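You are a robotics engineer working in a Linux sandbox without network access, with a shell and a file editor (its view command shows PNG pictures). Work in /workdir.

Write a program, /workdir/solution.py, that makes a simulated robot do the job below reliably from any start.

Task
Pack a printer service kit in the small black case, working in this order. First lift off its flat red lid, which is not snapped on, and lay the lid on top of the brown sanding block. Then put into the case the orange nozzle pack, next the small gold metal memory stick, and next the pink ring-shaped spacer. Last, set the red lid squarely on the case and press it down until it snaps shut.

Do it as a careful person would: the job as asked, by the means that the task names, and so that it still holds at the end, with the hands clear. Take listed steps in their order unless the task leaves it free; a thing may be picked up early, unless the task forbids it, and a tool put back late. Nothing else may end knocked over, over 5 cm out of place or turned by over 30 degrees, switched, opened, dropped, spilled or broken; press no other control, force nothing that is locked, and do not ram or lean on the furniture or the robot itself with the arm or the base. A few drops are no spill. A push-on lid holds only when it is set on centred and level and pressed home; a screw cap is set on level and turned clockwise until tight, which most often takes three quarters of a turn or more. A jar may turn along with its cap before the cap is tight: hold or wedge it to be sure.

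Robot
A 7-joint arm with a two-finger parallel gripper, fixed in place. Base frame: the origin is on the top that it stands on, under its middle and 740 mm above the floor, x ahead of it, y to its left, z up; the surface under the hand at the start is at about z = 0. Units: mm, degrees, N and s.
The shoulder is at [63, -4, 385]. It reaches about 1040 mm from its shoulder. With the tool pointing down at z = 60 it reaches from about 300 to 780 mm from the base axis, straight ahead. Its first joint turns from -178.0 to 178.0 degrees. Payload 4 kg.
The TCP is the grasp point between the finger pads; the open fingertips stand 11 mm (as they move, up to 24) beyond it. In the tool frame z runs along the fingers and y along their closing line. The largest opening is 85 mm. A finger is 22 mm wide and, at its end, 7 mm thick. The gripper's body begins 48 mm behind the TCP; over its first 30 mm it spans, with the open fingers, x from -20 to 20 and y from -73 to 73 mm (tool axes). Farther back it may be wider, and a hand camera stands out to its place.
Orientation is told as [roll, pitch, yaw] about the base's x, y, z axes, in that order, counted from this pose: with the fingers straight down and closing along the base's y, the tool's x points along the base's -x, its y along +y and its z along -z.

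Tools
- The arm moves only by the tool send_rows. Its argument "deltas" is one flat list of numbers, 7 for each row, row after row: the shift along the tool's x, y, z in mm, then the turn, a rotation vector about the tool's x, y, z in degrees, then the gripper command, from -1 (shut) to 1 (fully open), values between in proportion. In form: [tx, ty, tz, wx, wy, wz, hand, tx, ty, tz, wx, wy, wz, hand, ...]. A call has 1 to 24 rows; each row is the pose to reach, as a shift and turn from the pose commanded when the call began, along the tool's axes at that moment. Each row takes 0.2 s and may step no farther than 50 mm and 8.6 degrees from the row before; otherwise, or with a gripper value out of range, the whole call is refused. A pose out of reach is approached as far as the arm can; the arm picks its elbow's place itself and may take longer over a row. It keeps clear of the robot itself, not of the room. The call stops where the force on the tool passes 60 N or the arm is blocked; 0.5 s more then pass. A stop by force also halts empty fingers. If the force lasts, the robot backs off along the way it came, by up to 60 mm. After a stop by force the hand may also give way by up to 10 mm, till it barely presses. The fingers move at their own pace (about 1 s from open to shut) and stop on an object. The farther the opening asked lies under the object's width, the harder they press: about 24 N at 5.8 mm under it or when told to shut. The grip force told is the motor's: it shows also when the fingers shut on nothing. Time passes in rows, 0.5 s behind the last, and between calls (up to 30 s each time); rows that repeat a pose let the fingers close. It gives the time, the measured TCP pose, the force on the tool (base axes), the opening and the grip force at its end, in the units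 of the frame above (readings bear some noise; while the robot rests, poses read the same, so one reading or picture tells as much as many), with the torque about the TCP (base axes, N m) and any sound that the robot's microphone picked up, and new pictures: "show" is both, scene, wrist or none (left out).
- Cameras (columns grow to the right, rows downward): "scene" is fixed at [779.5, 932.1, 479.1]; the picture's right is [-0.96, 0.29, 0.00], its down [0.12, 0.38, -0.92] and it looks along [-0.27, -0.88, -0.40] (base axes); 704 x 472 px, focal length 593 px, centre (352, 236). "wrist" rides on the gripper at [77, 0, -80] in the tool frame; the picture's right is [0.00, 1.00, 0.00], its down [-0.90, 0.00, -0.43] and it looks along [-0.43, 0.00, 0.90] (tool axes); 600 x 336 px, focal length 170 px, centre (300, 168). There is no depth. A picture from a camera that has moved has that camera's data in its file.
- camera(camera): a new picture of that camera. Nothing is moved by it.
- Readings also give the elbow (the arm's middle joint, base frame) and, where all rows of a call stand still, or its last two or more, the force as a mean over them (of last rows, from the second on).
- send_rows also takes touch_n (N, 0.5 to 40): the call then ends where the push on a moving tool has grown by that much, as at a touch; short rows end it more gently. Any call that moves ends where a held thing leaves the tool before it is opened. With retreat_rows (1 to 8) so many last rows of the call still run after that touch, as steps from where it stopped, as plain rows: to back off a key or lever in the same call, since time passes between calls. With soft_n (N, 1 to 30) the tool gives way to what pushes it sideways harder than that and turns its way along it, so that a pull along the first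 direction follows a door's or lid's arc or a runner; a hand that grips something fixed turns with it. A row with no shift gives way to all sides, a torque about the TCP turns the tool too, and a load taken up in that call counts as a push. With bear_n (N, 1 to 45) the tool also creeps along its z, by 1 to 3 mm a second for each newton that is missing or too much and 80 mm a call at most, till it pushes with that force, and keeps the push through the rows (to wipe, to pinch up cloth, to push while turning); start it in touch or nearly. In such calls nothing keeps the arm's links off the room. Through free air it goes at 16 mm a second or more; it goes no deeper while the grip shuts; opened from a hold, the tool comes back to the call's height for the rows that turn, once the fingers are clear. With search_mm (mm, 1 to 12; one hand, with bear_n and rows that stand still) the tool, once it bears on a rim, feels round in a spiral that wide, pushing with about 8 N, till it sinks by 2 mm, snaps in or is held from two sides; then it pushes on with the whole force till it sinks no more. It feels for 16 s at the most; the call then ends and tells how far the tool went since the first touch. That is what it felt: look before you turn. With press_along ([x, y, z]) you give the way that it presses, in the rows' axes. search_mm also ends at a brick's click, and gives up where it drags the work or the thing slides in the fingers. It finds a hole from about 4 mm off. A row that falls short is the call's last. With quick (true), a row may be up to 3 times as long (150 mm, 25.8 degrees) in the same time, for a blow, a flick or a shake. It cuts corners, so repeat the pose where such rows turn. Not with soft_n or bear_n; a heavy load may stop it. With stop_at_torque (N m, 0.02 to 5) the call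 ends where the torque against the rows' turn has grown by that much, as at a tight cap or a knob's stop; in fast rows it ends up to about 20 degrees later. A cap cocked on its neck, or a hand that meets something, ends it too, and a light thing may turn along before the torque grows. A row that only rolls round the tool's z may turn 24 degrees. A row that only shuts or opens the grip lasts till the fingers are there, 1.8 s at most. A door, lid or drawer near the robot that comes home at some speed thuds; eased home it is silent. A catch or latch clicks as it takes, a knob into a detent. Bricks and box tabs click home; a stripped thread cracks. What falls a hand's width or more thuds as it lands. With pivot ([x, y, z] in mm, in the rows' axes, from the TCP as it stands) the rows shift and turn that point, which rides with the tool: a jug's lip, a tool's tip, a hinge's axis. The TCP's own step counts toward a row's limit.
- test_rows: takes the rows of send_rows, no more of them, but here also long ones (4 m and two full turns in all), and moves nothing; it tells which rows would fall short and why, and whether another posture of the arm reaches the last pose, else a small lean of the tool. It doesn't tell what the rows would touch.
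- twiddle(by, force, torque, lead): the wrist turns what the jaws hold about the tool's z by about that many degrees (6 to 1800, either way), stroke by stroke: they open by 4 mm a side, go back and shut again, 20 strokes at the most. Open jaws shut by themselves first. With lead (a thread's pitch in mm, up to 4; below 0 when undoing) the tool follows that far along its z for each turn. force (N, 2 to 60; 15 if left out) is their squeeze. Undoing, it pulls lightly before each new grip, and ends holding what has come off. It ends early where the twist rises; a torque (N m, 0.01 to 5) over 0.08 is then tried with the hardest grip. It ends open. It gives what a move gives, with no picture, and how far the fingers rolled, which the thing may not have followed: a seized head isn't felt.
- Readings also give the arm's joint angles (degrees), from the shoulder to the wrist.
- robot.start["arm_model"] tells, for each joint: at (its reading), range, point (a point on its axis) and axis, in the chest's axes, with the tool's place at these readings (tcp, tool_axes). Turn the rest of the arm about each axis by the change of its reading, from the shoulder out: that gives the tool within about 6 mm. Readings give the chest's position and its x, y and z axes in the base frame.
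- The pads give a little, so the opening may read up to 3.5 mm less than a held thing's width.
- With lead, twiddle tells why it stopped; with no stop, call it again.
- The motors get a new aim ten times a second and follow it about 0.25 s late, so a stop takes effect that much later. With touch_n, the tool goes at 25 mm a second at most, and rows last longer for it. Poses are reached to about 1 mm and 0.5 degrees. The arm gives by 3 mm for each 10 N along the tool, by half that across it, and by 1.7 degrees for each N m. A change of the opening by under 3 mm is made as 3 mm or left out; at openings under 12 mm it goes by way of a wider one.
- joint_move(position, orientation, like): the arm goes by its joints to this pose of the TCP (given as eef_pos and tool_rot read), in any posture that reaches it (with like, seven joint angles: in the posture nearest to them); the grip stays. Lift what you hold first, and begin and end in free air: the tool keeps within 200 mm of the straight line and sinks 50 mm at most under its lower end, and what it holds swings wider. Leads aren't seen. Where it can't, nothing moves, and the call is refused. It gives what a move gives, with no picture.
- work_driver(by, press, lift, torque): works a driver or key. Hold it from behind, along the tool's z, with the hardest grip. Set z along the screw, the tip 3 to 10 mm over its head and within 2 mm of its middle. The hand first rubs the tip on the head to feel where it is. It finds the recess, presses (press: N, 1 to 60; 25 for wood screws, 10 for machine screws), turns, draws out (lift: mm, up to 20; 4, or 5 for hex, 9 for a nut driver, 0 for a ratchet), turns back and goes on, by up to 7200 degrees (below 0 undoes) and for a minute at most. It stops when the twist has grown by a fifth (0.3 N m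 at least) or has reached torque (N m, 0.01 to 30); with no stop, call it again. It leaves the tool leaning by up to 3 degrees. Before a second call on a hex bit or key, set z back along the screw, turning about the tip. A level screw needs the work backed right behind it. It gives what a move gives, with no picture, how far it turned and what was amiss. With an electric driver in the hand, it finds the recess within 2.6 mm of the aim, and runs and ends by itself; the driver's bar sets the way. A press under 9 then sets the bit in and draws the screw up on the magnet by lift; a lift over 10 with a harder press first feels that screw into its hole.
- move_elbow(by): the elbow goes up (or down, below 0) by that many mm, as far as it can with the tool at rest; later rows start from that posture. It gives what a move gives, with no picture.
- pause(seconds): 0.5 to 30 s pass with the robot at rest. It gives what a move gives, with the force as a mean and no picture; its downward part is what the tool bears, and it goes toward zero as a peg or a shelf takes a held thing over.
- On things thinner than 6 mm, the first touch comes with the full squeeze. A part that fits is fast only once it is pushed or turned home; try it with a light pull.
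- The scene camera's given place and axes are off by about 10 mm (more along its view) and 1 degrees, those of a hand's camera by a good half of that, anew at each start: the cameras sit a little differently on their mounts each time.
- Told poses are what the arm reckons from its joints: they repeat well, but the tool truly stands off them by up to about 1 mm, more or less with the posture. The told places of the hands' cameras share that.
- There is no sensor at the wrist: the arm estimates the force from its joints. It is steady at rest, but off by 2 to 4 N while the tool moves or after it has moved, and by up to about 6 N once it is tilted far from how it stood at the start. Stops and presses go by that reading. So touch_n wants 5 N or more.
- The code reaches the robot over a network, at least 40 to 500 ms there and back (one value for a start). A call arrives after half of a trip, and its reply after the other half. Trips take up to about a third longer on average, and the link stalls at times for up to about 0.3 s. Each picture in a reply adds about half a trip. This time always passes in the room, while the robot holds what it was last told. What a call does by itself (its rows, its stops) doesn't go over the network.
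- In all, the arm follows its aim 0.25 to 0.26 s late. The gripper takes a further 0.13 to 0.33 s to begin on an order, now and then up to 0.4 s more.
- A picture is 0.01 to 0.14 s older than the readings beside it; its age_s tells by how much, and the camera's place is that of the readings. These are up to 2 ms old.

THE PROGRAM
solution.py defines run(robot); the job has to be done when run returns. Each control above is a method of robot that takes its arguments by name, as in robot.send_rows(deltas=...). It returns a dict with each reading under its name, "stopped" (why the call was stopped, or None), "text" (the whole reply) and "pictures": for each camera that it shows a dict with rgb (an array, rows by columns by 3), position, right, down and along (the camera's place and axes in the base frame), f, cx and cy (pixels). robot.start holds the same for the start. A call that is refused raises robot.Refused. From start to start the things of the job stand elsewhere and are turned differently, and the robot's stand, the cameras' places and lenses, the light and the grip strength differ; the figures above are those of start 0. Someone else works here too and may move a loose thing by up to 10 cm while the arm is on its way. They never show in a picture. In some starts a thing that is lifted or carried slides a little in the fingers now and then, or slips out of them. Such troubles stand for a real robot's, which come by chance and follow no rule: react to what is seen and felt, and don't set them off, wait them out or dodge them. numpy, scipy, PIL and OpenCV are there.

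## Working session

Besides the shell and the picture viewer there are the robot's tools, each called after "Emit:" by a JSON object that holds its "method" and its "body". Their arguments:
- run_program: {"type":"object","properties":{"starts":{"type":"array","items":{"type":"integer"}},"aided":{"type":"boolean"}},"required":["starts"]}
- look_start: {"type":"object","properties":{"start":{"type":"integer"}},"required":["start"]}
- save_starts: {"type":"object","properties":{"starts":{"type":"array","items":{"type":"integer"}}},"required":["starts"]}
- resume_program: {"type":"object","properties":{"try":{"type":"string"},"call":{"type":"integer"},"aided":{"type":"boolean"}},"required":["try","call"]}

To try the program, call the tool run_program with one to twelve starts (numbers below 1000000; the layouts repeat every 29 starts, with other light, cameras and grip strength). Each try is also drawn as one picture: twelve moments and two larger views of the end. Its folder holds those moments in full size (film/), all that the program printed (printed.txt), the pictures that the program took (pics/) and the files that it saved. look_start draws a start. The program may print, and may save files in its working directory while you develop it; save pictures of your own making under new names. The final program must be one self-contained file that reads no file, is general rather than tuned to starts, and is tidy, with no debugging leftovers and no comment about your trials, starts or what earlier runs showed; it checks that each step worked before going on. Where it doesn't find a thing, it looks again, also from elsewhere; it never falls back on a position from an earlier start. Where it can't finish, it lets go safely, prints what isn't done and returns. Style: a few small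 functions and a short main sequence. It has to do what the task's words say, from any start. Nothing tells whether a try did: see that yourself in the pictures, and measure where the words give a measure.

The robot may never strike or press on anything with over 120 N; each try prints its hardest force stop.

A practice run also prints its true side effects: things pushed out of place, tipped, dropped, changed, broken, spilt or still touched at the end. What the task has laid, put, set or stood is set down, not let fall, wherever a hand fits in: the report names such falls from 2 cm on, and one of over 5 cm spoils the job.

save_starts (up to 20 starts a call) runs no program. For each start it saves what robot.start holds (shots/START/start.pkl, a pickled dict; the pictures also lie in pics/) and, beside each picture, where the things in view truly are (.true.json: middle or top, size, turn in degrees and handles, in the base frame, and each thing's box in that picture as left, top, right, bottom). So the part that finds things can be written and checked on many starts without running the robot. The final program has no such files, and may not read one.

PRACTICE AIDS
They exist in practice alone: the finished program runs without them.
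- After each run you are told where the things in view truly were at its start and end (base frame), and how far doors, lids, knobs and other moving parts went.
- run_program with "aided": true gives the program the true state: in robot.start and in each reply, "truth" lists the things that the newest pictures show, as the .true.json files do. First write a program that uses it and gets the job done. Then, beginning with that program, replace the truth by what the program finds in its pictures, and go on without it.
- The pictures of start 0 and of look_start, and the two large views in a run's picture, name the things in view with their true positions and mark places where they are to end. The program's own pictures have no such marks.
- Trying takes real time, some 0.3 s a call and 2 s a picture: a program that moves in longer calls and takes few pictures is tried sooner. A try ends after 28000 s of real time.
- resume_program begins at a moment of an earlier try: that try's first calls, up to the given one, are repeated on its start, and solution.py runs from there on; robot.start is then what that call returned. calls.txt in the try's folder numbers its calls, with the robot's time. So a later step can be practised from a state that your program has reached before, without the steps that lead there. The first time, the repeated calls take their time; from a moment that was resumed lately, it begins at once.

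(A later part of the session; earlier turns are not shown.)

View /tmp/o2.png

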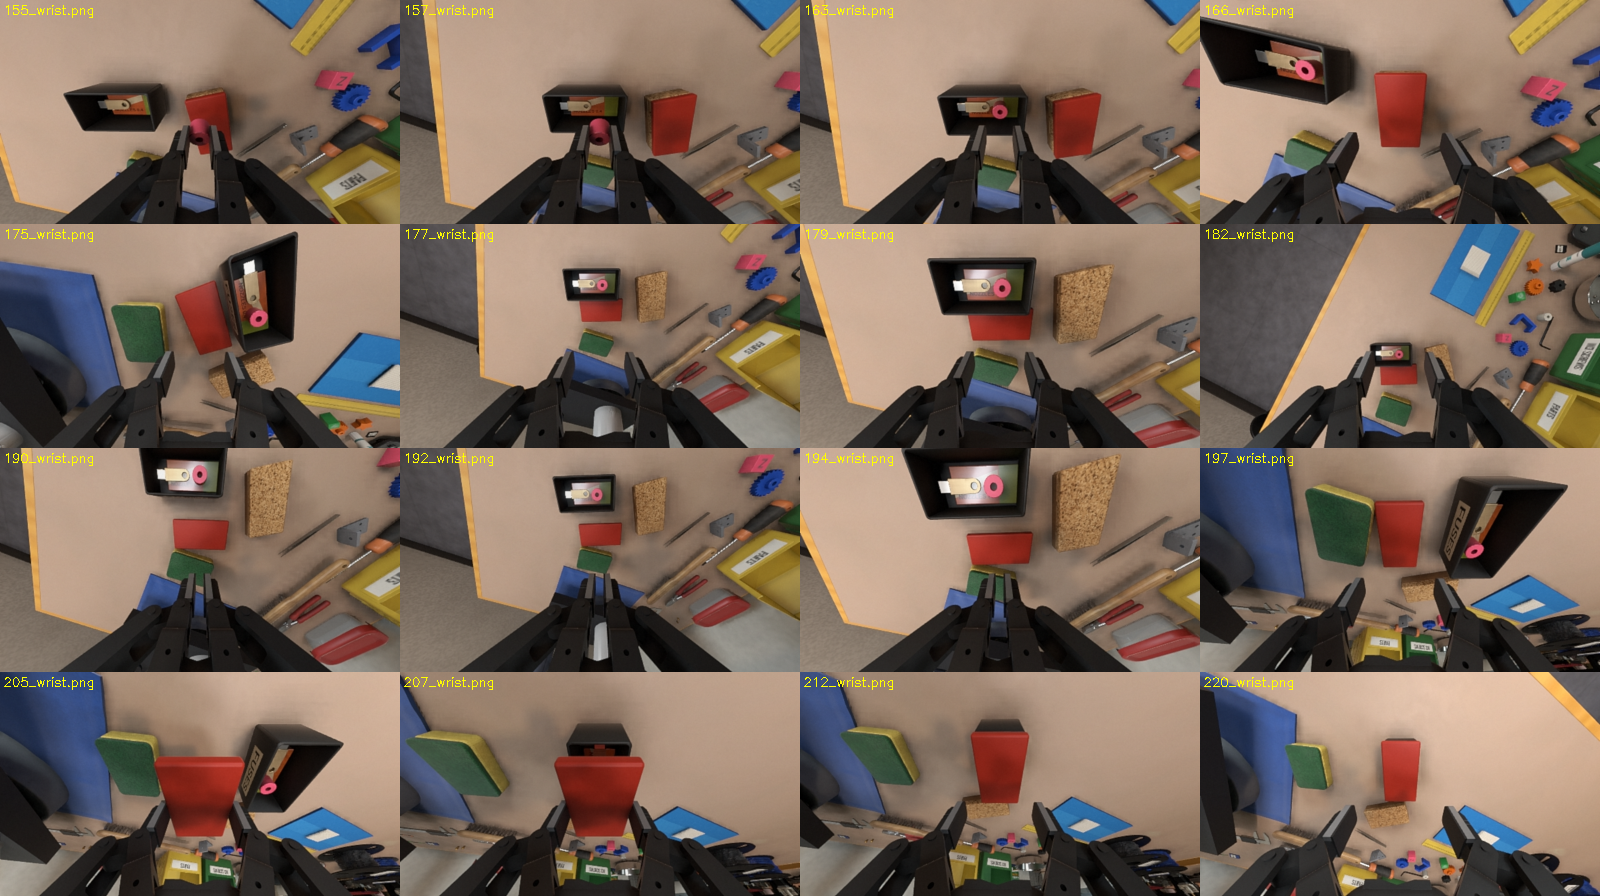

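Emit:
{"method": "run_program", "body": {"starts": [256,257,258,259,260,261,262,263,264,265,266,267]}}

```text
start 256: the program ran to its end; ended at 275 s after 162 calls; force stops 0; side effects: none; picture: runs/048_start256/film.png
truly, at the start (base frame, mm): fuse case lid middle [399.0, 344.0, 67.0], turned 180.0 degrees; sanding block middle [385.0, 268.0, 15.0], turned -2.0 degrees; nozzle pack middle [562.0, 307.0, 9.0], turned 155.0 degrees; fuse case middle [400.0, 344.0, 30.0], turned 180.0 degrees; metal memory stick middle [148.0, 347.0, 3.0], turned -62.0 degrees; pink printed spacer middle [598.0, 466.0, 10.0], turned -146.0 degrees; sponge middle [200.0, 200.0, 16.0]
truly, at the end (base frame, mm): fuse case lid middle [399.0, 346.0, 67.0], turned 180.0 degrees; sanding block middle [385.0, 268.0, 15.0], turned -2.0 degrees; fuse case middle [399.0, 346.0, 30.0], turned 180.0 degrees; sponge middle [200.0, 200.0, 16.0]; steel tweezers middle [384.0, 20.0, 4.0], turned 166.0 degrees; tweezer leaf middle [387.0, 14.0, 4.0], turned to -0.0 degrees (shut 0.0, open 4.0); spare build plate middle [700.0, 190.0, 3.0], turned 180.0 degrees; pink printed cube middle [538.0, 12.0, 13.0], turned 116.0 degrees; grey printed bracket middle [440.0, -52.0, 18.0], turned -32.0 degrees; ruler middle [700.0, 85.0, 2.0], turned 180.0 degrees
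truly, parts that move: tweezer leaf turns from 0 (shut) to 4 (open) degrees: -0 at the start, -0 to -0 on the way, -0 at the end
Trying again: the fingers missed the stick.
Trying again: the stick has moved.

start 257: the program ran to its end; ended at 264 s after 160 calls; force stops 0; side effects: none; picture: runs/048_start257/film.png
truly, at the start (base frame, mm): fuse case lid middle [124.0, -451.0, 67.0], turned 66.0 degrees; sanding block middle [4.0, -253.0, 15.0], turned -158.0 degrees; nozzle pack middle [271.0, -537.0, 9.0], turned 40.0 degrees; fuse case middle [124.0, -451.0, 30.0], turned 66.0 degrees; metal memory stick middle [307.0, -342.0, 3.0], turned -41.0 degrees; pink printed spacer middle [455.0, -542.0, 10.0], turned -103.0 degrees; pink printed cube middle [-38.0, -538.0, 13.0], turned 26.0 degrees; steel tweezers middle [-30.0, -384.0, 4.0], turned 76.0 degrees; blue printed gear middle [-100.0, -535.0, 10.0], turned -11.0 degrees; blue printed hook middle [-73.0, -601.0, 8.0], turned 164.0 degrees; tweezer leaf middle [-36.0, -387.0, 4.0], turned to -0.0 degrees (shut 0.0, open 4.0); green printed cube middle [-15.0, -660.0, 13.0], turned 127.0 degrees; grey printed bracket middle [-102.0, -440.0, 18.0], turned -122.0 degrees; ruler middle [35.0, -700.0, 2.0], turned 90.0 degrees; white printed spacer middle [-116.0, -648.0, 10.0], turned -48.0 degrees; cross screwdriver middle [-170.0, -430.0, 15.0], turned 92.0 degrees
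truly, at the end (base frame, mm): fuse case lid middle [124.0, -451.0, 67.0], turned 66.0 degrees; sanding block middle [4.0, -253.0, 15.0], turned -158.0 degrees; fuse case middle [124.0, -451.0, 30.0], turned 66.0 degrees; steel tweezers middle [-30.0, -384.0, 4.0], turned 76.0 degrees; tweezer leaf middle [-36.0, -387.0, 4.0], turned to -0.0 degrees (shut 0.0, open 4.0); pink printed cube middle [-38.0, -538.0, 13.0], turned 26.0 degrees; grey printed bracket middle [-102.0, -440.0, 18.0], turned -122.0 degrees; blue printed gear middle [-100.0, -535.0, 10.0], turned -11.0 degrees; sponge middle [150.0, -200.0, 16.0]; green printed cube middle [-15.0, -660.0, 13.0], turned 127.0 degrees; stuck first layer middle [140.0, -700.0, 9.0], turned 90.0 degrees; blue printed hook middle [-73.0, -601.0, 8.0], turned 164.0 degrees; spare build plate middle [140.0, -700.0, 3.0], turned 90.0 degrees; ruler middle [35.0, -700.0, 2.0], turned 90.0 degrees; cross screwdriver middle [-170.0, -430.0, 15.0], turned 92.0 degrees; white printed spacer middle [-116.0, -648.0, 10.0], turned -48.0 degrees
truly, parts that move: tweezer leaf turns from 0 (shut) to 4 (open) degrees: -0 at the start, -0 to -0 on the way, -0 at the end

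start 258: the program ran to its end; ended at 298 s after 166 calls; force stops 0; side effects: none; picture: runs/048_start258/film.png
truly, at the start (base frame, mm): fuse case lid middle [552.0, 217.0, 67.0], turned -88.0 degrees; sanding block middle [437.0, 77.0, 15.0], turned -127.0 degrees; nozzle pack middle [722.0, 429.0, 9.0], turned 46.0 degrees; fuse case middle [552.0, 217.0, 30.0], turned -88.0 degrees; metal memory stick middle [194.0, 469.0, 3.0], turned 119.0 degrees; pink printed spacer middle [364.0, 220.0, 10.0], turned -166.0 degrees; sponge middle [250.0, 150.0, 16.0]; tweezer leaf middle [437.0, -36.0, 4.0], turned to -0.0 degrees (shut 0.0, open 4.0); steel tweezers middle [434.0, -30.0, 4.0], turned 166.0 degrees; pink printed cube middle [588.0, -38.0, 13.0], turned 116.0 degrees; grey printed bracket middle [490.0, -102.0, 18.0], turned -32.0 degrees; wire brush middle [300.0, -118.0, 20.0], turned -179.0 degrees
truly, at the end (base frame, mm): fuse case lid middle [553.0, 218.0, 66.0], turned -88.0 degrees; sanding block middle [437.0, 77.0, 15.0], turned -127.0 degrees; fuse case middle [553.0, 218.0, 30.0], turned -88.0 degrees; stuck first layer middle [750.0, 140.0, 9.0], turned 180.0 degrees; spare build plate middle [750.0, 140.0, 3.0], turned 180.0 degrees; pink printed cube middle [588.0, -38.0, 13.0], turned 116.0 degrees; ruler middle [750.0, 35.0, 2.0], turned 180.0 degrees; steel tweezers middle [434.0, -30.0, 4.0], turned 166.0 degrees; green printed cube middle [710.0, -15.0, 13.0], turned -143.0 degrees; tweezer leaf middle [437.0, -36.0, 4.0], turned to -0.0 degrees (shut 0.0, open 4.0); sponge middle [250.0, 150.0, 16.0]; blue printed hook middle [651.0, -73.0, 8.0], turned -106.0 degrees; blue printed gear middle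 [585.0, -100.0, 10.0], turned 79.0 degrees; grey printed bracket middle [490.0, -102.0, 18.0], turned -32.0 degrees; orange printed gear middle [765.0, -50.0, 10.0], turned 180.0 degrees; orange printed star middle [818.0, -19.0, 6.0], turned 153.0 degrees
truly, parts that move: tweezer leaf turns from 0 (shut) to 4 (open) degrees: -0 at the start, -0 to -0 on the way, -0 at the end
Trying again: the pack slipped out.

start 259: the program ran to its end; ended at 339 s after 159 calls; force stops 0; side effects: none; picture: runs/048_start259/film.png
truly, at the start (base frame, mm): fuse case lid middle [489.0, 208.0, 67.0], turned 163.0 degrees; sanding block middle [346.0, 141.0, 15.0], turned 84.0 degrees; nozzle pack middle [543.0, 384.0, 9.0], turned 101.0 degrees; fuse case middle [489.0, 208.0, 30.0], turned 163.0 degrees; metal memory stick middle [430.0, 473.0, 3.0], turned -37.0 degrees; pink printed spacer middle [301.0, 453.0, 10.0], turned 1.0 degrees; steel tweezers middle [434.0, 20.0, 4.0], turned 166.0 degrees; tweezer leaf middle [437.0, 14.0, 4.0], turned to -0.0 degrees (shut 0.0, open 4.0); pink printed cube middle [588.0, 12.0, 13.0], turned 116.0 degrees; grey printed bracket middle [490.0, -52.0, 18.0], turned -32.0 degrees; blue printed gear middle [585.0, -50.0, 10.0], turned 79.0 degrees; sponge middle [250.0, 200.0, 16.0]; blue printed hook middle [651.0, -23.0, 8.0], turned -106.0 degrees; cross screwdriver middle [480.0, -120.0, 15.0], turned -178.0 degrees; green printed cube middle [710.0, 35.0, 13.0], turned -143.0 degrees; wire brush middle [300.0, -68.0, 20.0], turned -179.0 degrees
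truly, at the end (base frame, mm): fuse case lid middle [492.0, 210.0, 67.0], turned 163.0 degrees; sanding block middle [346.0, 141.0, 15.0], turned 84.0 degrees; fuse case middle [492.0, 210.0, 30.0], turned 163.0 degrees; steel tweezers middle [434.0, 20.0, 4.0], turned 166.0 degrees; tweezer leaf middle [437.0, 14.0, 4.0], turned to -0.0 degrees (shut 0.0, open 4.0); pink printed cube middle [588.0, 12.0, 13.0], turned 116.0 degrees; sponge middle [250.0, 200.0, 16.0]; grey printed bracket middle [490.0, -52.0, 18.0], turned -32.0 degrees; stuck first layer middle [750.0, 190.0, 9.0], turned 180.0 degrees; spare build plate middle [750.0, 190.0, 3.0], turned 180.0 degrees; blue printed gear middle [585.0, -50.0, 10.0], turned 79.0 degrees; green printed cube middle [710.0, 35.0, 13.0], turned -143.0 degrees; blue printed hook middle [651.0, -23.0, 8.0], turned -106.0 degrees; ruler middle [750.0, 85.0, 2.0], turned 180.0 degrees; cross screwdriver middle [480.0, -120.0, 15.0], turned -178.0 degrees; white printed spacer middle [698.0, -66.0, 10.0], turned 42.0 degrees
truly, parts that move: tweezer leaf turns from 0 (shut) to 4 (open) degrees: -0 at the start, -0 to -0 on the way, -0 at the end
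Trying again: the spacer slipped out.

start 260: the program ran to its end; ended at 330 s after 146 calls; force stops 0; side effects: none; picture: runs/048_start260/film.png
truly, at the start (base frame, mm): fuse case lid middle [405.0, 220.0, 67.0], turned 138.0 degrees; sanding block middle [526.0, 69.0, 15.0], turned 24.0 degrees; nozzle pack middle [772.0, 401.0, 9.0], turned -8.0 degrees; fuse case middle [406.0, 219.0, 30.0], turned 139.0 degrees; metal memory stick middle [210.0, 430.0, 3.0], turned 26.0 degrees; pink printed spacer middle [276.0, 380.0, 10.0], turned -160.0 degrees; steel tweezers middle [434.0, -30.0, 4.0], turned 166.0 degrees; tweezer leaf middle [437.0, -36.0, 4.0], turned to -0.0 degrees (shut 0.0, open 4.0); pink printed cube middle [588.0, -38.0, 13.0], turned 116.0 degrees; sponge middle [250.0, 150.0, 16.0]; grey printed bracket middle [490.0, -102.0, 18.0], turned -32.0 degrees; blue printed gear middle [585.0, -100.0, 10.0], turned 79.0 degrees; stuck first layer middle [750.0, 140.0, 9.0], turned 180.0 degrees; green printed cube middle [710.0, -15.0, 13.0], turned -143.0 degrees; spare build plate middle [750.0, 140.0, 3.0], turned 180.0 degrees; blue printed hook middle [651.0, -73.0, 8.0], turned -106.0 degrees
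truly, at the end (base frame, mm): fuse case lid middle [406.0, 221.0, 67.0], turned 139.0 degrees; sanding block middle [526.0, 69.0, 15.0], turned 25.0 degrees; fuse case middle [406.0, 221.0, 30.0], turned 138.0 degrees; sponge middle [250.0, 150.0, 16.0]; steel tweezers middle [434.0, -30.0, 4.0], turned 166.0 degrees; tweezer leaf middle [437.0, -36.0, 4.0], turned to -0.0 degrees (shut 0.0, open 4.0); pink printed cube middle [588.0, -38.0, 13.0], turned 116.0 degrees; grey printed bracket middle [490.0, -102.0, 18.0], turned -32.0 degrees; stuck first layer middle [750.0, 140.0, 9.0], turned 180.0 degrees; spare build plate middle [750.0, 140.0, 3.0], turned 180.0 degrees; wire brush middle [300.0, -118.0, 20.0], turned -179.0 degrees; blue printed gear middle [585.0, -100.0, 10.0], turned 79.0 degrees; green printed cube middle [710.0, -15.0, 13.0], turned -143.0 degrees; blue printed hook middle [651.0, -73.0, 8.0], turned -106.0 degrees; ruler middle [750.0, 35.0, 2.0], turned 180.0 degrees; cross screwdriver middle [480.0, -170.0, 15.0], turned -178.0 degrees
truly, parts that move: tweezer leaf turns from 0 (shut) to 4 (open) degrees: -0 at the start, -0 to -0 on the way, -0 at the end

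start 261: the program ran to its end; ended at 266 s after 150 calls; force stops 0; side effects: none; picture: runs/048_start261/film.png
truly, at the start (base frame, mm): fuse case lid middle [525.0, 41.0, 67.0], turned 84.0 degrees; sanding block middle [407.0, 170.0, 15.0], turned 138.0 degrees; nozzle pack middle [810.0, 228.0, 9.0], turned 35.0 degrees; fuse case middle [525.0, 40.0, 30.0], turned 84.0 degrees; metal memory stick middle [355.0, 53.0, 3.0], turned -91.0 degrees; pink printed spacer middle [647.0, 414.0, 10.0], turned -1.0 degrees; steel tweezers middle [434.0, -80.0, 4.0], turned 166.0 degrees; tweezer leaf middle [437.0, -86.0, 4.0], turned to -0.0 degrees (shut 0.0, open 4.0); pink printed cube middle [588.0, -88.0, 13.0], turned 116.0 degrees; grey printed bracket middle [490.0, -152.0, 18.0], turned -32.0 degrees; sponge middle [250.0, 100.0, 16.0]; blue printed gear middle [585.0, -150.0, 10.0], turned 79.0 degrees; cross screwdriver middle [480.0, -220.0, 15.0], turned -178.0 degrees; blue printed hook middle [651.0, -123.0, 8.0], turned -106.0 degrees; wire brush middle [300.0, -168.0, 20.0], turned -179.0 degrees; green printed cube middle [710.0, -65.0, 13.0], turned -143.0 degrees
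truly, at the end (base frame, mm): fuse case lid middle [526.0, 40.0, 66.0], turned 84.0 degrees; sanding block middle [407.0, 170.0, 15.0], turned 138.0 degrees; fuse case middle [526.0, 40.0, 30.0], turned 84.0 degrees; pink printed cube middle [588.0, -88.0, 13.0], turned 116.0 degrees; steel tweezers middle [434.0, -80.0, 4.0], turned 166.0 degrees; tweezer leaf middle [437.0, -86.0, 4.0], turned to -0.0 degrees (shut 0.0, open 4.0); grey printed bracket middle [490.0, -152.0, 18.0], turned -32.0 degrees; blue printed gear middle [585.0, -150.0, 10.0], turned 79.0 degrees; green printed cube middle [710.0, -65.0, 13.0], turned -143.0 degrees; blue printed hook middle [651.0, -123.0, 8.0], turned -106.0 degrees; stuck first layer middle [750.0, 90.0, 9.0], turned 180.0 degrees; spare build plate middle [750.0, 90.0, 3.0], turned 180.0 degrees; ruler middle [750.0, -15.0, 2.0], turned 180.0 degrees; cross screwdriver middle [480.0, -220.0, 15.0], turned -178.0 degrees; white printed spacer middle [698.0, -166.0, 10.0], turned 42.0 degrees; sponge middle [250.0, 100.0, 16.0]
truly, parts that move: tweezer leaf turns from 0 (shut) to 4 (open) degrees: -0 at the start, -0 to -0 on the way, -0 at the end

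start 262: the program ran to its end; ended at 262 s after 140 calls; force stops 0; side effects: none; picture: runs/048_start262/film.png
truly, at the start (base frame, mm): fuse case lid middle [363.0, 228.0, 67.0], turned -57.0 degrees; sanding block middle [381.0, 68.0, 15.0], turned -62.0 degrees; nozzle pack middle [708.0, 428.0, 9.0], turned 170.0 degrees; fuse case middle [362.0, 228.0, 30.0], turned -57.0 degrees; metal memory stick middle [414.0, 406.0, 3.0], turned -171.0 degrees; pink printed spacer middle [470.0, 124.0, 10.0], turned 34.0 degrees; sponge middle [250.0, 150.0, 16.0]
truly, at the end (base frame, mm): fuse case lid middle [363.0, 230.0, 67.0], turned -57.0 degrees; sanding block middle [381.0, 68.0, 15.0], turned -62.0 degrees; fuse case middle [363.0, 230.0, 30.0], turned -57.0 degrees; sponge middle [250.0, 150.0, 16.0]; tweezer leaf middle [437.0, -36.0, 4.0], turned to -0.0 degrees (shut 0.0, open 4.0); steel tweezers middle [434.0, -30.0, 4.0], turned 166.0 degrees; grey printed bracket middle [490.0, -102.0, 18.0], turned -32.0 degrees; pink printed cube middle [588.0, -38.0, 13.0], turned 116.0 degrees; wire brush middle [300.0, -118.0, 20.0], turned -179.0 degrees; microfibre cloth middle [23.0, 55.0, 3.0], its own corners [[173.0, 222.0, 3.0], [-142.0, 205.0, 4.0], [-128.0, -111.0, 3.0], [190.0, -96.0, 5.0]], 100% lying open; blue printed gear middle [585.0, -100.0, 10.0], turned 79.0 degrees; stuck first layer middle [750.0, 140.0, 9.0], turned 180.0 degrees; spare build plate middle [750.0, 140.0, 3.0], turned 180.0 degrees
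truly, parts that move: tweezer leaf turns from 0 (shut) to 4 (open) degrees: -0 at the start, -0 to -0 on the way, -0 at the end

start 263: the program ran to its end; ended at 311 s after 174 calls; force stops 0; side effects: none; picture: runs/048_start263/film.png
truly, at the start (base frame, mm): fuse case lid middle [388.0, 207.0, 67.0], turned 180.0 degrees; sanding block middle [526.0, 74.0, 15.0], turned 29.0 degrees; nozzle pack middle [394.0, 310.0, 9.0], turned 177.0 degrees; fuse case middle [388.0, 207.0, 30.0], turned 180.0 degrees; metal memory stick middle [240.0, 448.0, 3.0], turned -161.0 degrees; pink printed spacer middle [561.0, 393.0, 10.0], turned 130.0 degrees; pink printed cube middle [588.0, -38.0, 13.0], turned 116.0 degrees; grey printed bracket middle [490.0, -102.0, 18.0], turned -32.0 degrees; blue printed gear middle [585.0, -100.0, 10.0], turned 79.0 degrees; steel tweezers middle [434.0, -30.0, 4.0], turned 166.0 degrees; tweezer leaf middle [437.0, -36.0, 4.0], turned to -0.0 degrees (shut 0.0, open 4.0); blue printed hook middle [651.0, -73.0, 8.0], turned -106.0 degrees; cross screwdriver middle [480.0, -170.0, 15.0], turned -178.0 degrees; green printed cube middle [710.0, -15.0, 13.0], turned -143.0 degrees; white printed spacer middle [698.0, -116.0, 10.0], turned 42.0 degrees; hex key middle [670.0, -165.0, 3.0], turned -175.0 degrees
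truly, at the end (base frame, mm): fuse case lid middle [388.0, 209.0, 67.0], turned 179.0 degrees; sanding block middle [527.0, 74.0, 15.0], turned 29.0 degrees; fuse case middle [387.0, 209.0, 30.0], turned 180.0 degrees; sponge middle [250.0, 150.0, 16.0]; tweezer leaf middle [437.0, -36.0, 4.0], turned to -0.0 degrees (shut 0.0, open 4.0); steel tweezers middle [434.0, -30.0, 4.0], turned 166.0 degrees; pink printed cube middle [588.0, -38.0, 13.0], turned 116.0 degrees; grey printed bracket middle [490.0, -102.0, 18.0], turned -32.0 degrees; wire brush middle [300.0, -118.0, 20.0], turned -179.0 degrees; blue printed gear middle [585.0, -100.0, 10.0], turned 79.0 degrees; stuck first layer middle [750.0, 140.0, 9.0], turned 180.0 degrees; spare build plate middle [750.0, 140.0, 3.0], turned 180.0 degrees; green printed cube middle [710.0, -15.0, 13.0], turned -143.0 degrees; cross screwdriver middle [480.0, -170.0, 15.0], turned -178.0 degrees; blue printed hook middle [651.0, -73.0, 8.0], turned -106.0 degrees; microfibre cloth middle [23.0, 55.0, 3.0], its own corners [[174.0, 222.0, 3.0], [-142.0, 205.0, 4.0], [-128.0, -111.0, 3.0], [190.0, -96.0, 5.0]], 100% lying open
truly, parts that move: tweezer leaf turns from 0 (shut) to 4 (open) degrees: -0 at the start, -0 to -0 on the way, -0 at the end
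Trying again: the stick slipped out.

start 264: the program ran to its end; ended at 254 s after 145 calls; force stops 0; side effects: none; picture: runs/048_start264/film.png
truly, at the start (base frame, mm): fuse case lid middle [443.0, -104.0, 67.0], turned 98.0 degrees; sanding block middle [203.0, -221.0, 15.0], turned -116.0 degrees; nozzle pack middle [442.0, -274.0, 9.0], turned -173.0 degrees; fuse case middle [443.0, -105.0, 30.0], turned 98.0 degrees; metal memory stick middle [598.0, 2.0, 3.0], turned -44.0 degrees; pink printed spacer middle [433.0, 71.0, 10.0], turned -111.0 degrees; steel tweezers middle [285.0, -328.0, 4.0], turned 121.0 degrees; tweezer leaf middle [284.0, -334.0, 4.0], turned to -0.0 degrees (shut 0.0, open 4.0); grey printed bracket middle [274.0, -419.0, 18.0], turned -77.0 degrees; masking tape middle [7.0, -544.0, 433.0], turned 135.0 degrees; pink printed cube middle [389.0, -443.0, 13.0], turned 71.0 degrees; cross screwdriver middle [219.0, -460.0, 15.0], turned 137.0 degrees; blue printed gear middle [343.0, -484.0, 10.0], turned 34.0 degrees; wire brush middle [129.0, -296.0, 20.0], turned 136.0 degrees; orange filament spool middle [163.0, -700.0, 453.0], turned 175.0 degrees; blue printed hook middle [408.0, -512.0, 8.0], turned -151.0 degrees
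truly, at the end (base frame, mm): fuse case lid middle [442.0, -105.0, 67.0], turned 99.0 degrees; sanding block middle [203.0, -221.0, 15.0], turned -116.0 degrees; fuse case middle [443.0, -105.0, 30.0], turned 98.0 degrees; sponge middle [283.0, -71.0, 16.0]; tweezer leaf middle [284.0, -334.0, 4.0], turned to -0.0 degrees (shut 0.0, open 4.0); steel tweezers middle [285.0, -328.0, 4.0], turned 121.0 degrees; pink printed cube middle [389.0, -443.0, 13.0], turned 71.0 degrees; grey printed bracket middle [274.0, -419.0, 18.0], turned -77.0 degrees; wire brush middle [129.0, -296.0, 20.0], turned 136.0 degrees; stuck first layer middle [629.0, -431.0, 9.0], turned 135.0 degrees; spare build plate middle [629.0, -431.0, 3.0], turned 135.0 degrees; blue printed gear middle [343.0, -484.0, 10.0], turned 34.0 degrees; green printed cube middle [491.0, -513.0, 13.0], turned 172.0 degrees; microfibre cloth middle [55.0, 22.0, 3.0], its own corners [[280.0, 35.0, 3.0], [45.0, 245.0, 4.0], [-169.0, 12.0, 3.0], [66.0, -203.0, 5.0]], 100% lying open; blue printed hook middle [408.0, -512.0, 8.0], turned -151.0 degrees
truly, parts that move: tweezer leaf turns from 0 (shut) to 4 (open) degrees: -0 at the start, -0 to -0 on the way, -0 at the end

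start 265: the program ran to its end; ended at 321 s after 189 calls; force stops 0; side effects: none; picture: runs/048_start265/film.png
truly, at the start (base frame, mm): fuse case lid middle [417.0, -105.0, 67.0], turned -132.0 degrees; sanding block middle [503.0, -193.0, 15.0], turned 156.0 degrees; nozzle pack middle [721.0, -103.0, 9.0], turned 86.0 degrees; fuse case middle [417.0, -104.0, 30.0], turned -132.0 degrees; metal memory stick middle [275.0, 95.0, 3.0], turned 110.0 degrees; pink printed spacer middle [595.0, -50.0, 10.0], turned 112.0 degrees; steel tweezers middle [285.0, -328.0, 4.0], turned 121.0 degrees; pink printed cube middle [389.0, -443.0, 13.0], turned 71.0 degrees; tweezer leaf middle [284.0, -334.0, 4.0], turned to -0.0 degrees (shut 0.0, open 4.0); grey printed bracket middle [274.0, -419.0, 18.0], turned -77.0 degrees; blue printed gear middle [343.0, -484.0, 10.0], turned 34.0 degrees; blue printed hook middle [408.0, -512.0, 8.0], turned -151.0 degrees; cross screwdriver middle [219.0, -460.0, 15.0], turned 137.0 degrees; green printed cube middle [491.0, -513.0, 13.0], turned 172.0 degrees; white printed spacer middle [412.0, -576.0, 10.0], turned -3.0 degrees; hex key middle [357.0, -590.0, 3.0], turned 140.0 degrees
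truly, at the end (base frame, mm): fuse case lid middle [415.0, -104.0, 67.0], turned -132.0 degrees; sanding block middle [503.0, -193.0, 15.0], turned 156.0 degrees; fuse case middle [416.0, -104.0, 30.0], turned -132.0 degrees; sponge middle [283.0, -71.0, 16.0]; tweezer leaf middle [284.0, -334.0, 4.0], turned to -0.0 degrees (shut 0.0, open 4.0); steel tweezers middle [285.0, -328.0, 4.0], turned 121.0 degrees; pink printed cube middle [389.0, -443.0, 13.0], turned 71.0 degrees; grey printed bracket middle [274.0, -419.0, 18.0], turned -77.0 degrees; wire brush middle [129.0, -296.0, 20.0], turned 136.0 degrees; microfibre cloth middle [55.0, 22.0, 3.0], its own corners [[280.0, 35.0, 3.0], [45.0, 245.0, 4.0], [-169.0, 12.0, 3.0], [66.0, -203.0, 5.0]], 100% lying open; blue printed gear middle [343.0, -484.0, 10.0], turned 34.0 degrees; stuck first layer middle [629.0, -431.0, 9.0], turned 135.0 degrees; spare build plate middle [629.0, -431.0, 3.0], turned 135.0 degrees; cross screwdriver middle [219.0, -460.0, 15.0], turned 137.0 degrees; blue printed hook middle [408.0, -512.0, 8.0], turned -151.0 degrees; green printed cube middle [491.0, -513.0, 13.0], turned 172.0 degrees
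truly, parts that move: tweezer leaf turns from 0 (shut) to 4 (open) degrees: -0 at the start, -0 to -0 on the way, -0 at the end
Trying again: the lid slipped out.
Trying again: the stick slipped out.
Trying again: the fingers missed the spacer.
Trying again: the spacer has moved.

start 266: the program ran to its end; ended at 314 s after 172 calls; force stops 0; side effects: none; picture: runs/048_start266/film.png
truly, at the start (base frame, mm): fuse case lid middle [381.0, 246.0, 67.0], turned 0.0 degrees; sanding block middle [458.0, 137.0, 15.0], turned 79.0 degrees; nozzle pack middle [810.0, 345.0, 9.0], turned 21.0 degrees; fuse case middle [381.0, 246.0, 30.0], turned 0.0 degrees; metal memory stick middle [420.0, 306.0, 3.0], turned -21.0 degrees; pink printed spacer middle [480.0, 518.0, 10.0], turned -161.0 degrees; pink printed cube middle [588.0, 12.0, 13.0], turned 116.0 degrees; blue printed gear middle [585.0, -50.0, 10.0], turned 79.0 degrees; grey printed bracket middle [490.0, -52.0, 18.0], turned -32.0 degrees; cross screwdriver middle [480.0, -120.0, 15.0], turned -178.0 degrees; steel tweezers middle [434.0, 20.0, 4.0], turned 166.0 degrees; insulating tape middle [280.0, -270.0, 430.0], turned 180.0 degrees; blue printed hook middle [651.0, -23.0, 8.0], turned -106.0 degrees; tweezer leaf middle [437.0, 14.0, 4.0], turned to -0.0 degrees (shut 0.0, open 4.0); white printed spacer middle [698.0, -66.0, 10.0], turned 42.0 degrees; hex key middle [670.0, -115.0, 3.0], turned -175.0 degrees
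truly, at the end (base frame, mm): fuse case lid middle [381.0, 245.0, 67.0], turned 0.0 degrees; sanding block middle [458.0, 137.0, 15.0], turned 79.0 degrees; fuse case middle [381.0, 246.0, 30.0], turned 0.0 degrees; sponge middle [250.0, 200.0, 16.0]; tweezer leaf middle [437.0, 14.0, 4.0], turned to -0.0 degrees (shut 0.0, open 4.0); steel tweezers middle [434.0, 20.0, 4.0], turned 166.0 degrees; grey printed bracket middle [490.0, -52.0, 18.0], turned -32.0 degrees; pink printed cube middle [588.0, 12.0, 13.0], turned 116.0 degrees; wire brush middle [300.0, -68.0, 20.0], turned -179.0 degrees; blue printed gear middle [585.0, -50.0, 10.0], turned 79.0 degrees; stuck first layer middle [750.0, 190.0, 9.0], turned 180.0 degrees; spare build plate middle [750.0, 190.0, 3.0], turned 180.0 degrees; cross screwdriver middle [480.0, -120.0, 15.0], turned -178.0 degrees; microfibre cloth middle [23.0, 105.0, 3.0], its own corners [[174.0, 272.0, 3.0], [-142.0, 255.0, 4.0], [-128.0, -61.0, 3.0], [190.0, -46.0, 5.0]], 100% lying open; blue printed hook middle [651.0, -23.0, 8.0], turned -106.0 degrees; green printed cube middle [710.0, 35.0, 13.0], turned -143.0 degrees
truly, parts that move: tweezer leaf turns from 0 (shut) to 4 (open) degrees: -0 at the start, -0 to -0 on the way, -0 at the end
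Trying again: the stick had to be moved first.

start 267: the program ran to its end; ended at 240 s after 147 calls; force stops 0; side effects: none; picture: runs/048_start267/film.png
truly, at the start (base frame, mm): fuse case lid middle [449.0, 362.0, 67.0], turned 180.0 degrees; sanding block middle [462.0, 145.0, 15.0], turned 48.0 degrees; nozzle pack middle [687.0, 361.0, 9.0], turned -141.0 degrees; fuse case middle [450.0, 362.0, 30.0], turned 180.0 degrees; metal memory stick middle [378.0, 521.0, 3.0], turned -160.0 degrees; pink printed spacer middle [595.0, 529.0, 10.0], turned 165.0 degrees; sponge middle [250.0, 200.0, 16.0]
truly, at the end (base frame, mm): fuse case lid middle [450.0, 362.0, 67.0], turned 180.0 degrees; sanding block middle [462.0, 145.0, 15.0], turned 48.0 degrees; fuse case middle [450.0, 362.0, 30.0], turned -180.0 degrees; sponge middle [250.0, 200.0, 16.0]; steel tweezers middle [434.0, 20.0, 4.0], turned 166.0 degrees; stuck first layer middle [750.0, 190.0, 9.0], turned 180.0 degrees; tweezer leaf middle [437.0, 14.0, 4.0], turned to -0.0 degrees (shut 0.0, open 4.0); spare build plate middle [750.0, 190.0, 3.0], turned 180.0 degrees; pink printed cube middle [588.0, 12.0, 13.0], turned 116.0 degrees; grey printed bracket middle [490.0, -52.0, 18.0], turned -32.0 degrees; ruler middle [750.0, 85.0, 2.0], turned 180.0 degrees; green printed cube middle [710.0, 35.0, 13.0], turned -143.0 degrees
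truly, parts that move: tweezer leaf turns from 0 (shut) to 4 (open) degrees: -0 at the start, -0 to -0 on the way, -0 at the end
```

```bash
cd /workdir; cp solution.py old/solution_047_final.py; cp -r src old/src_047; python3 dev/contents2.py 048
```

```text
(no output)
```

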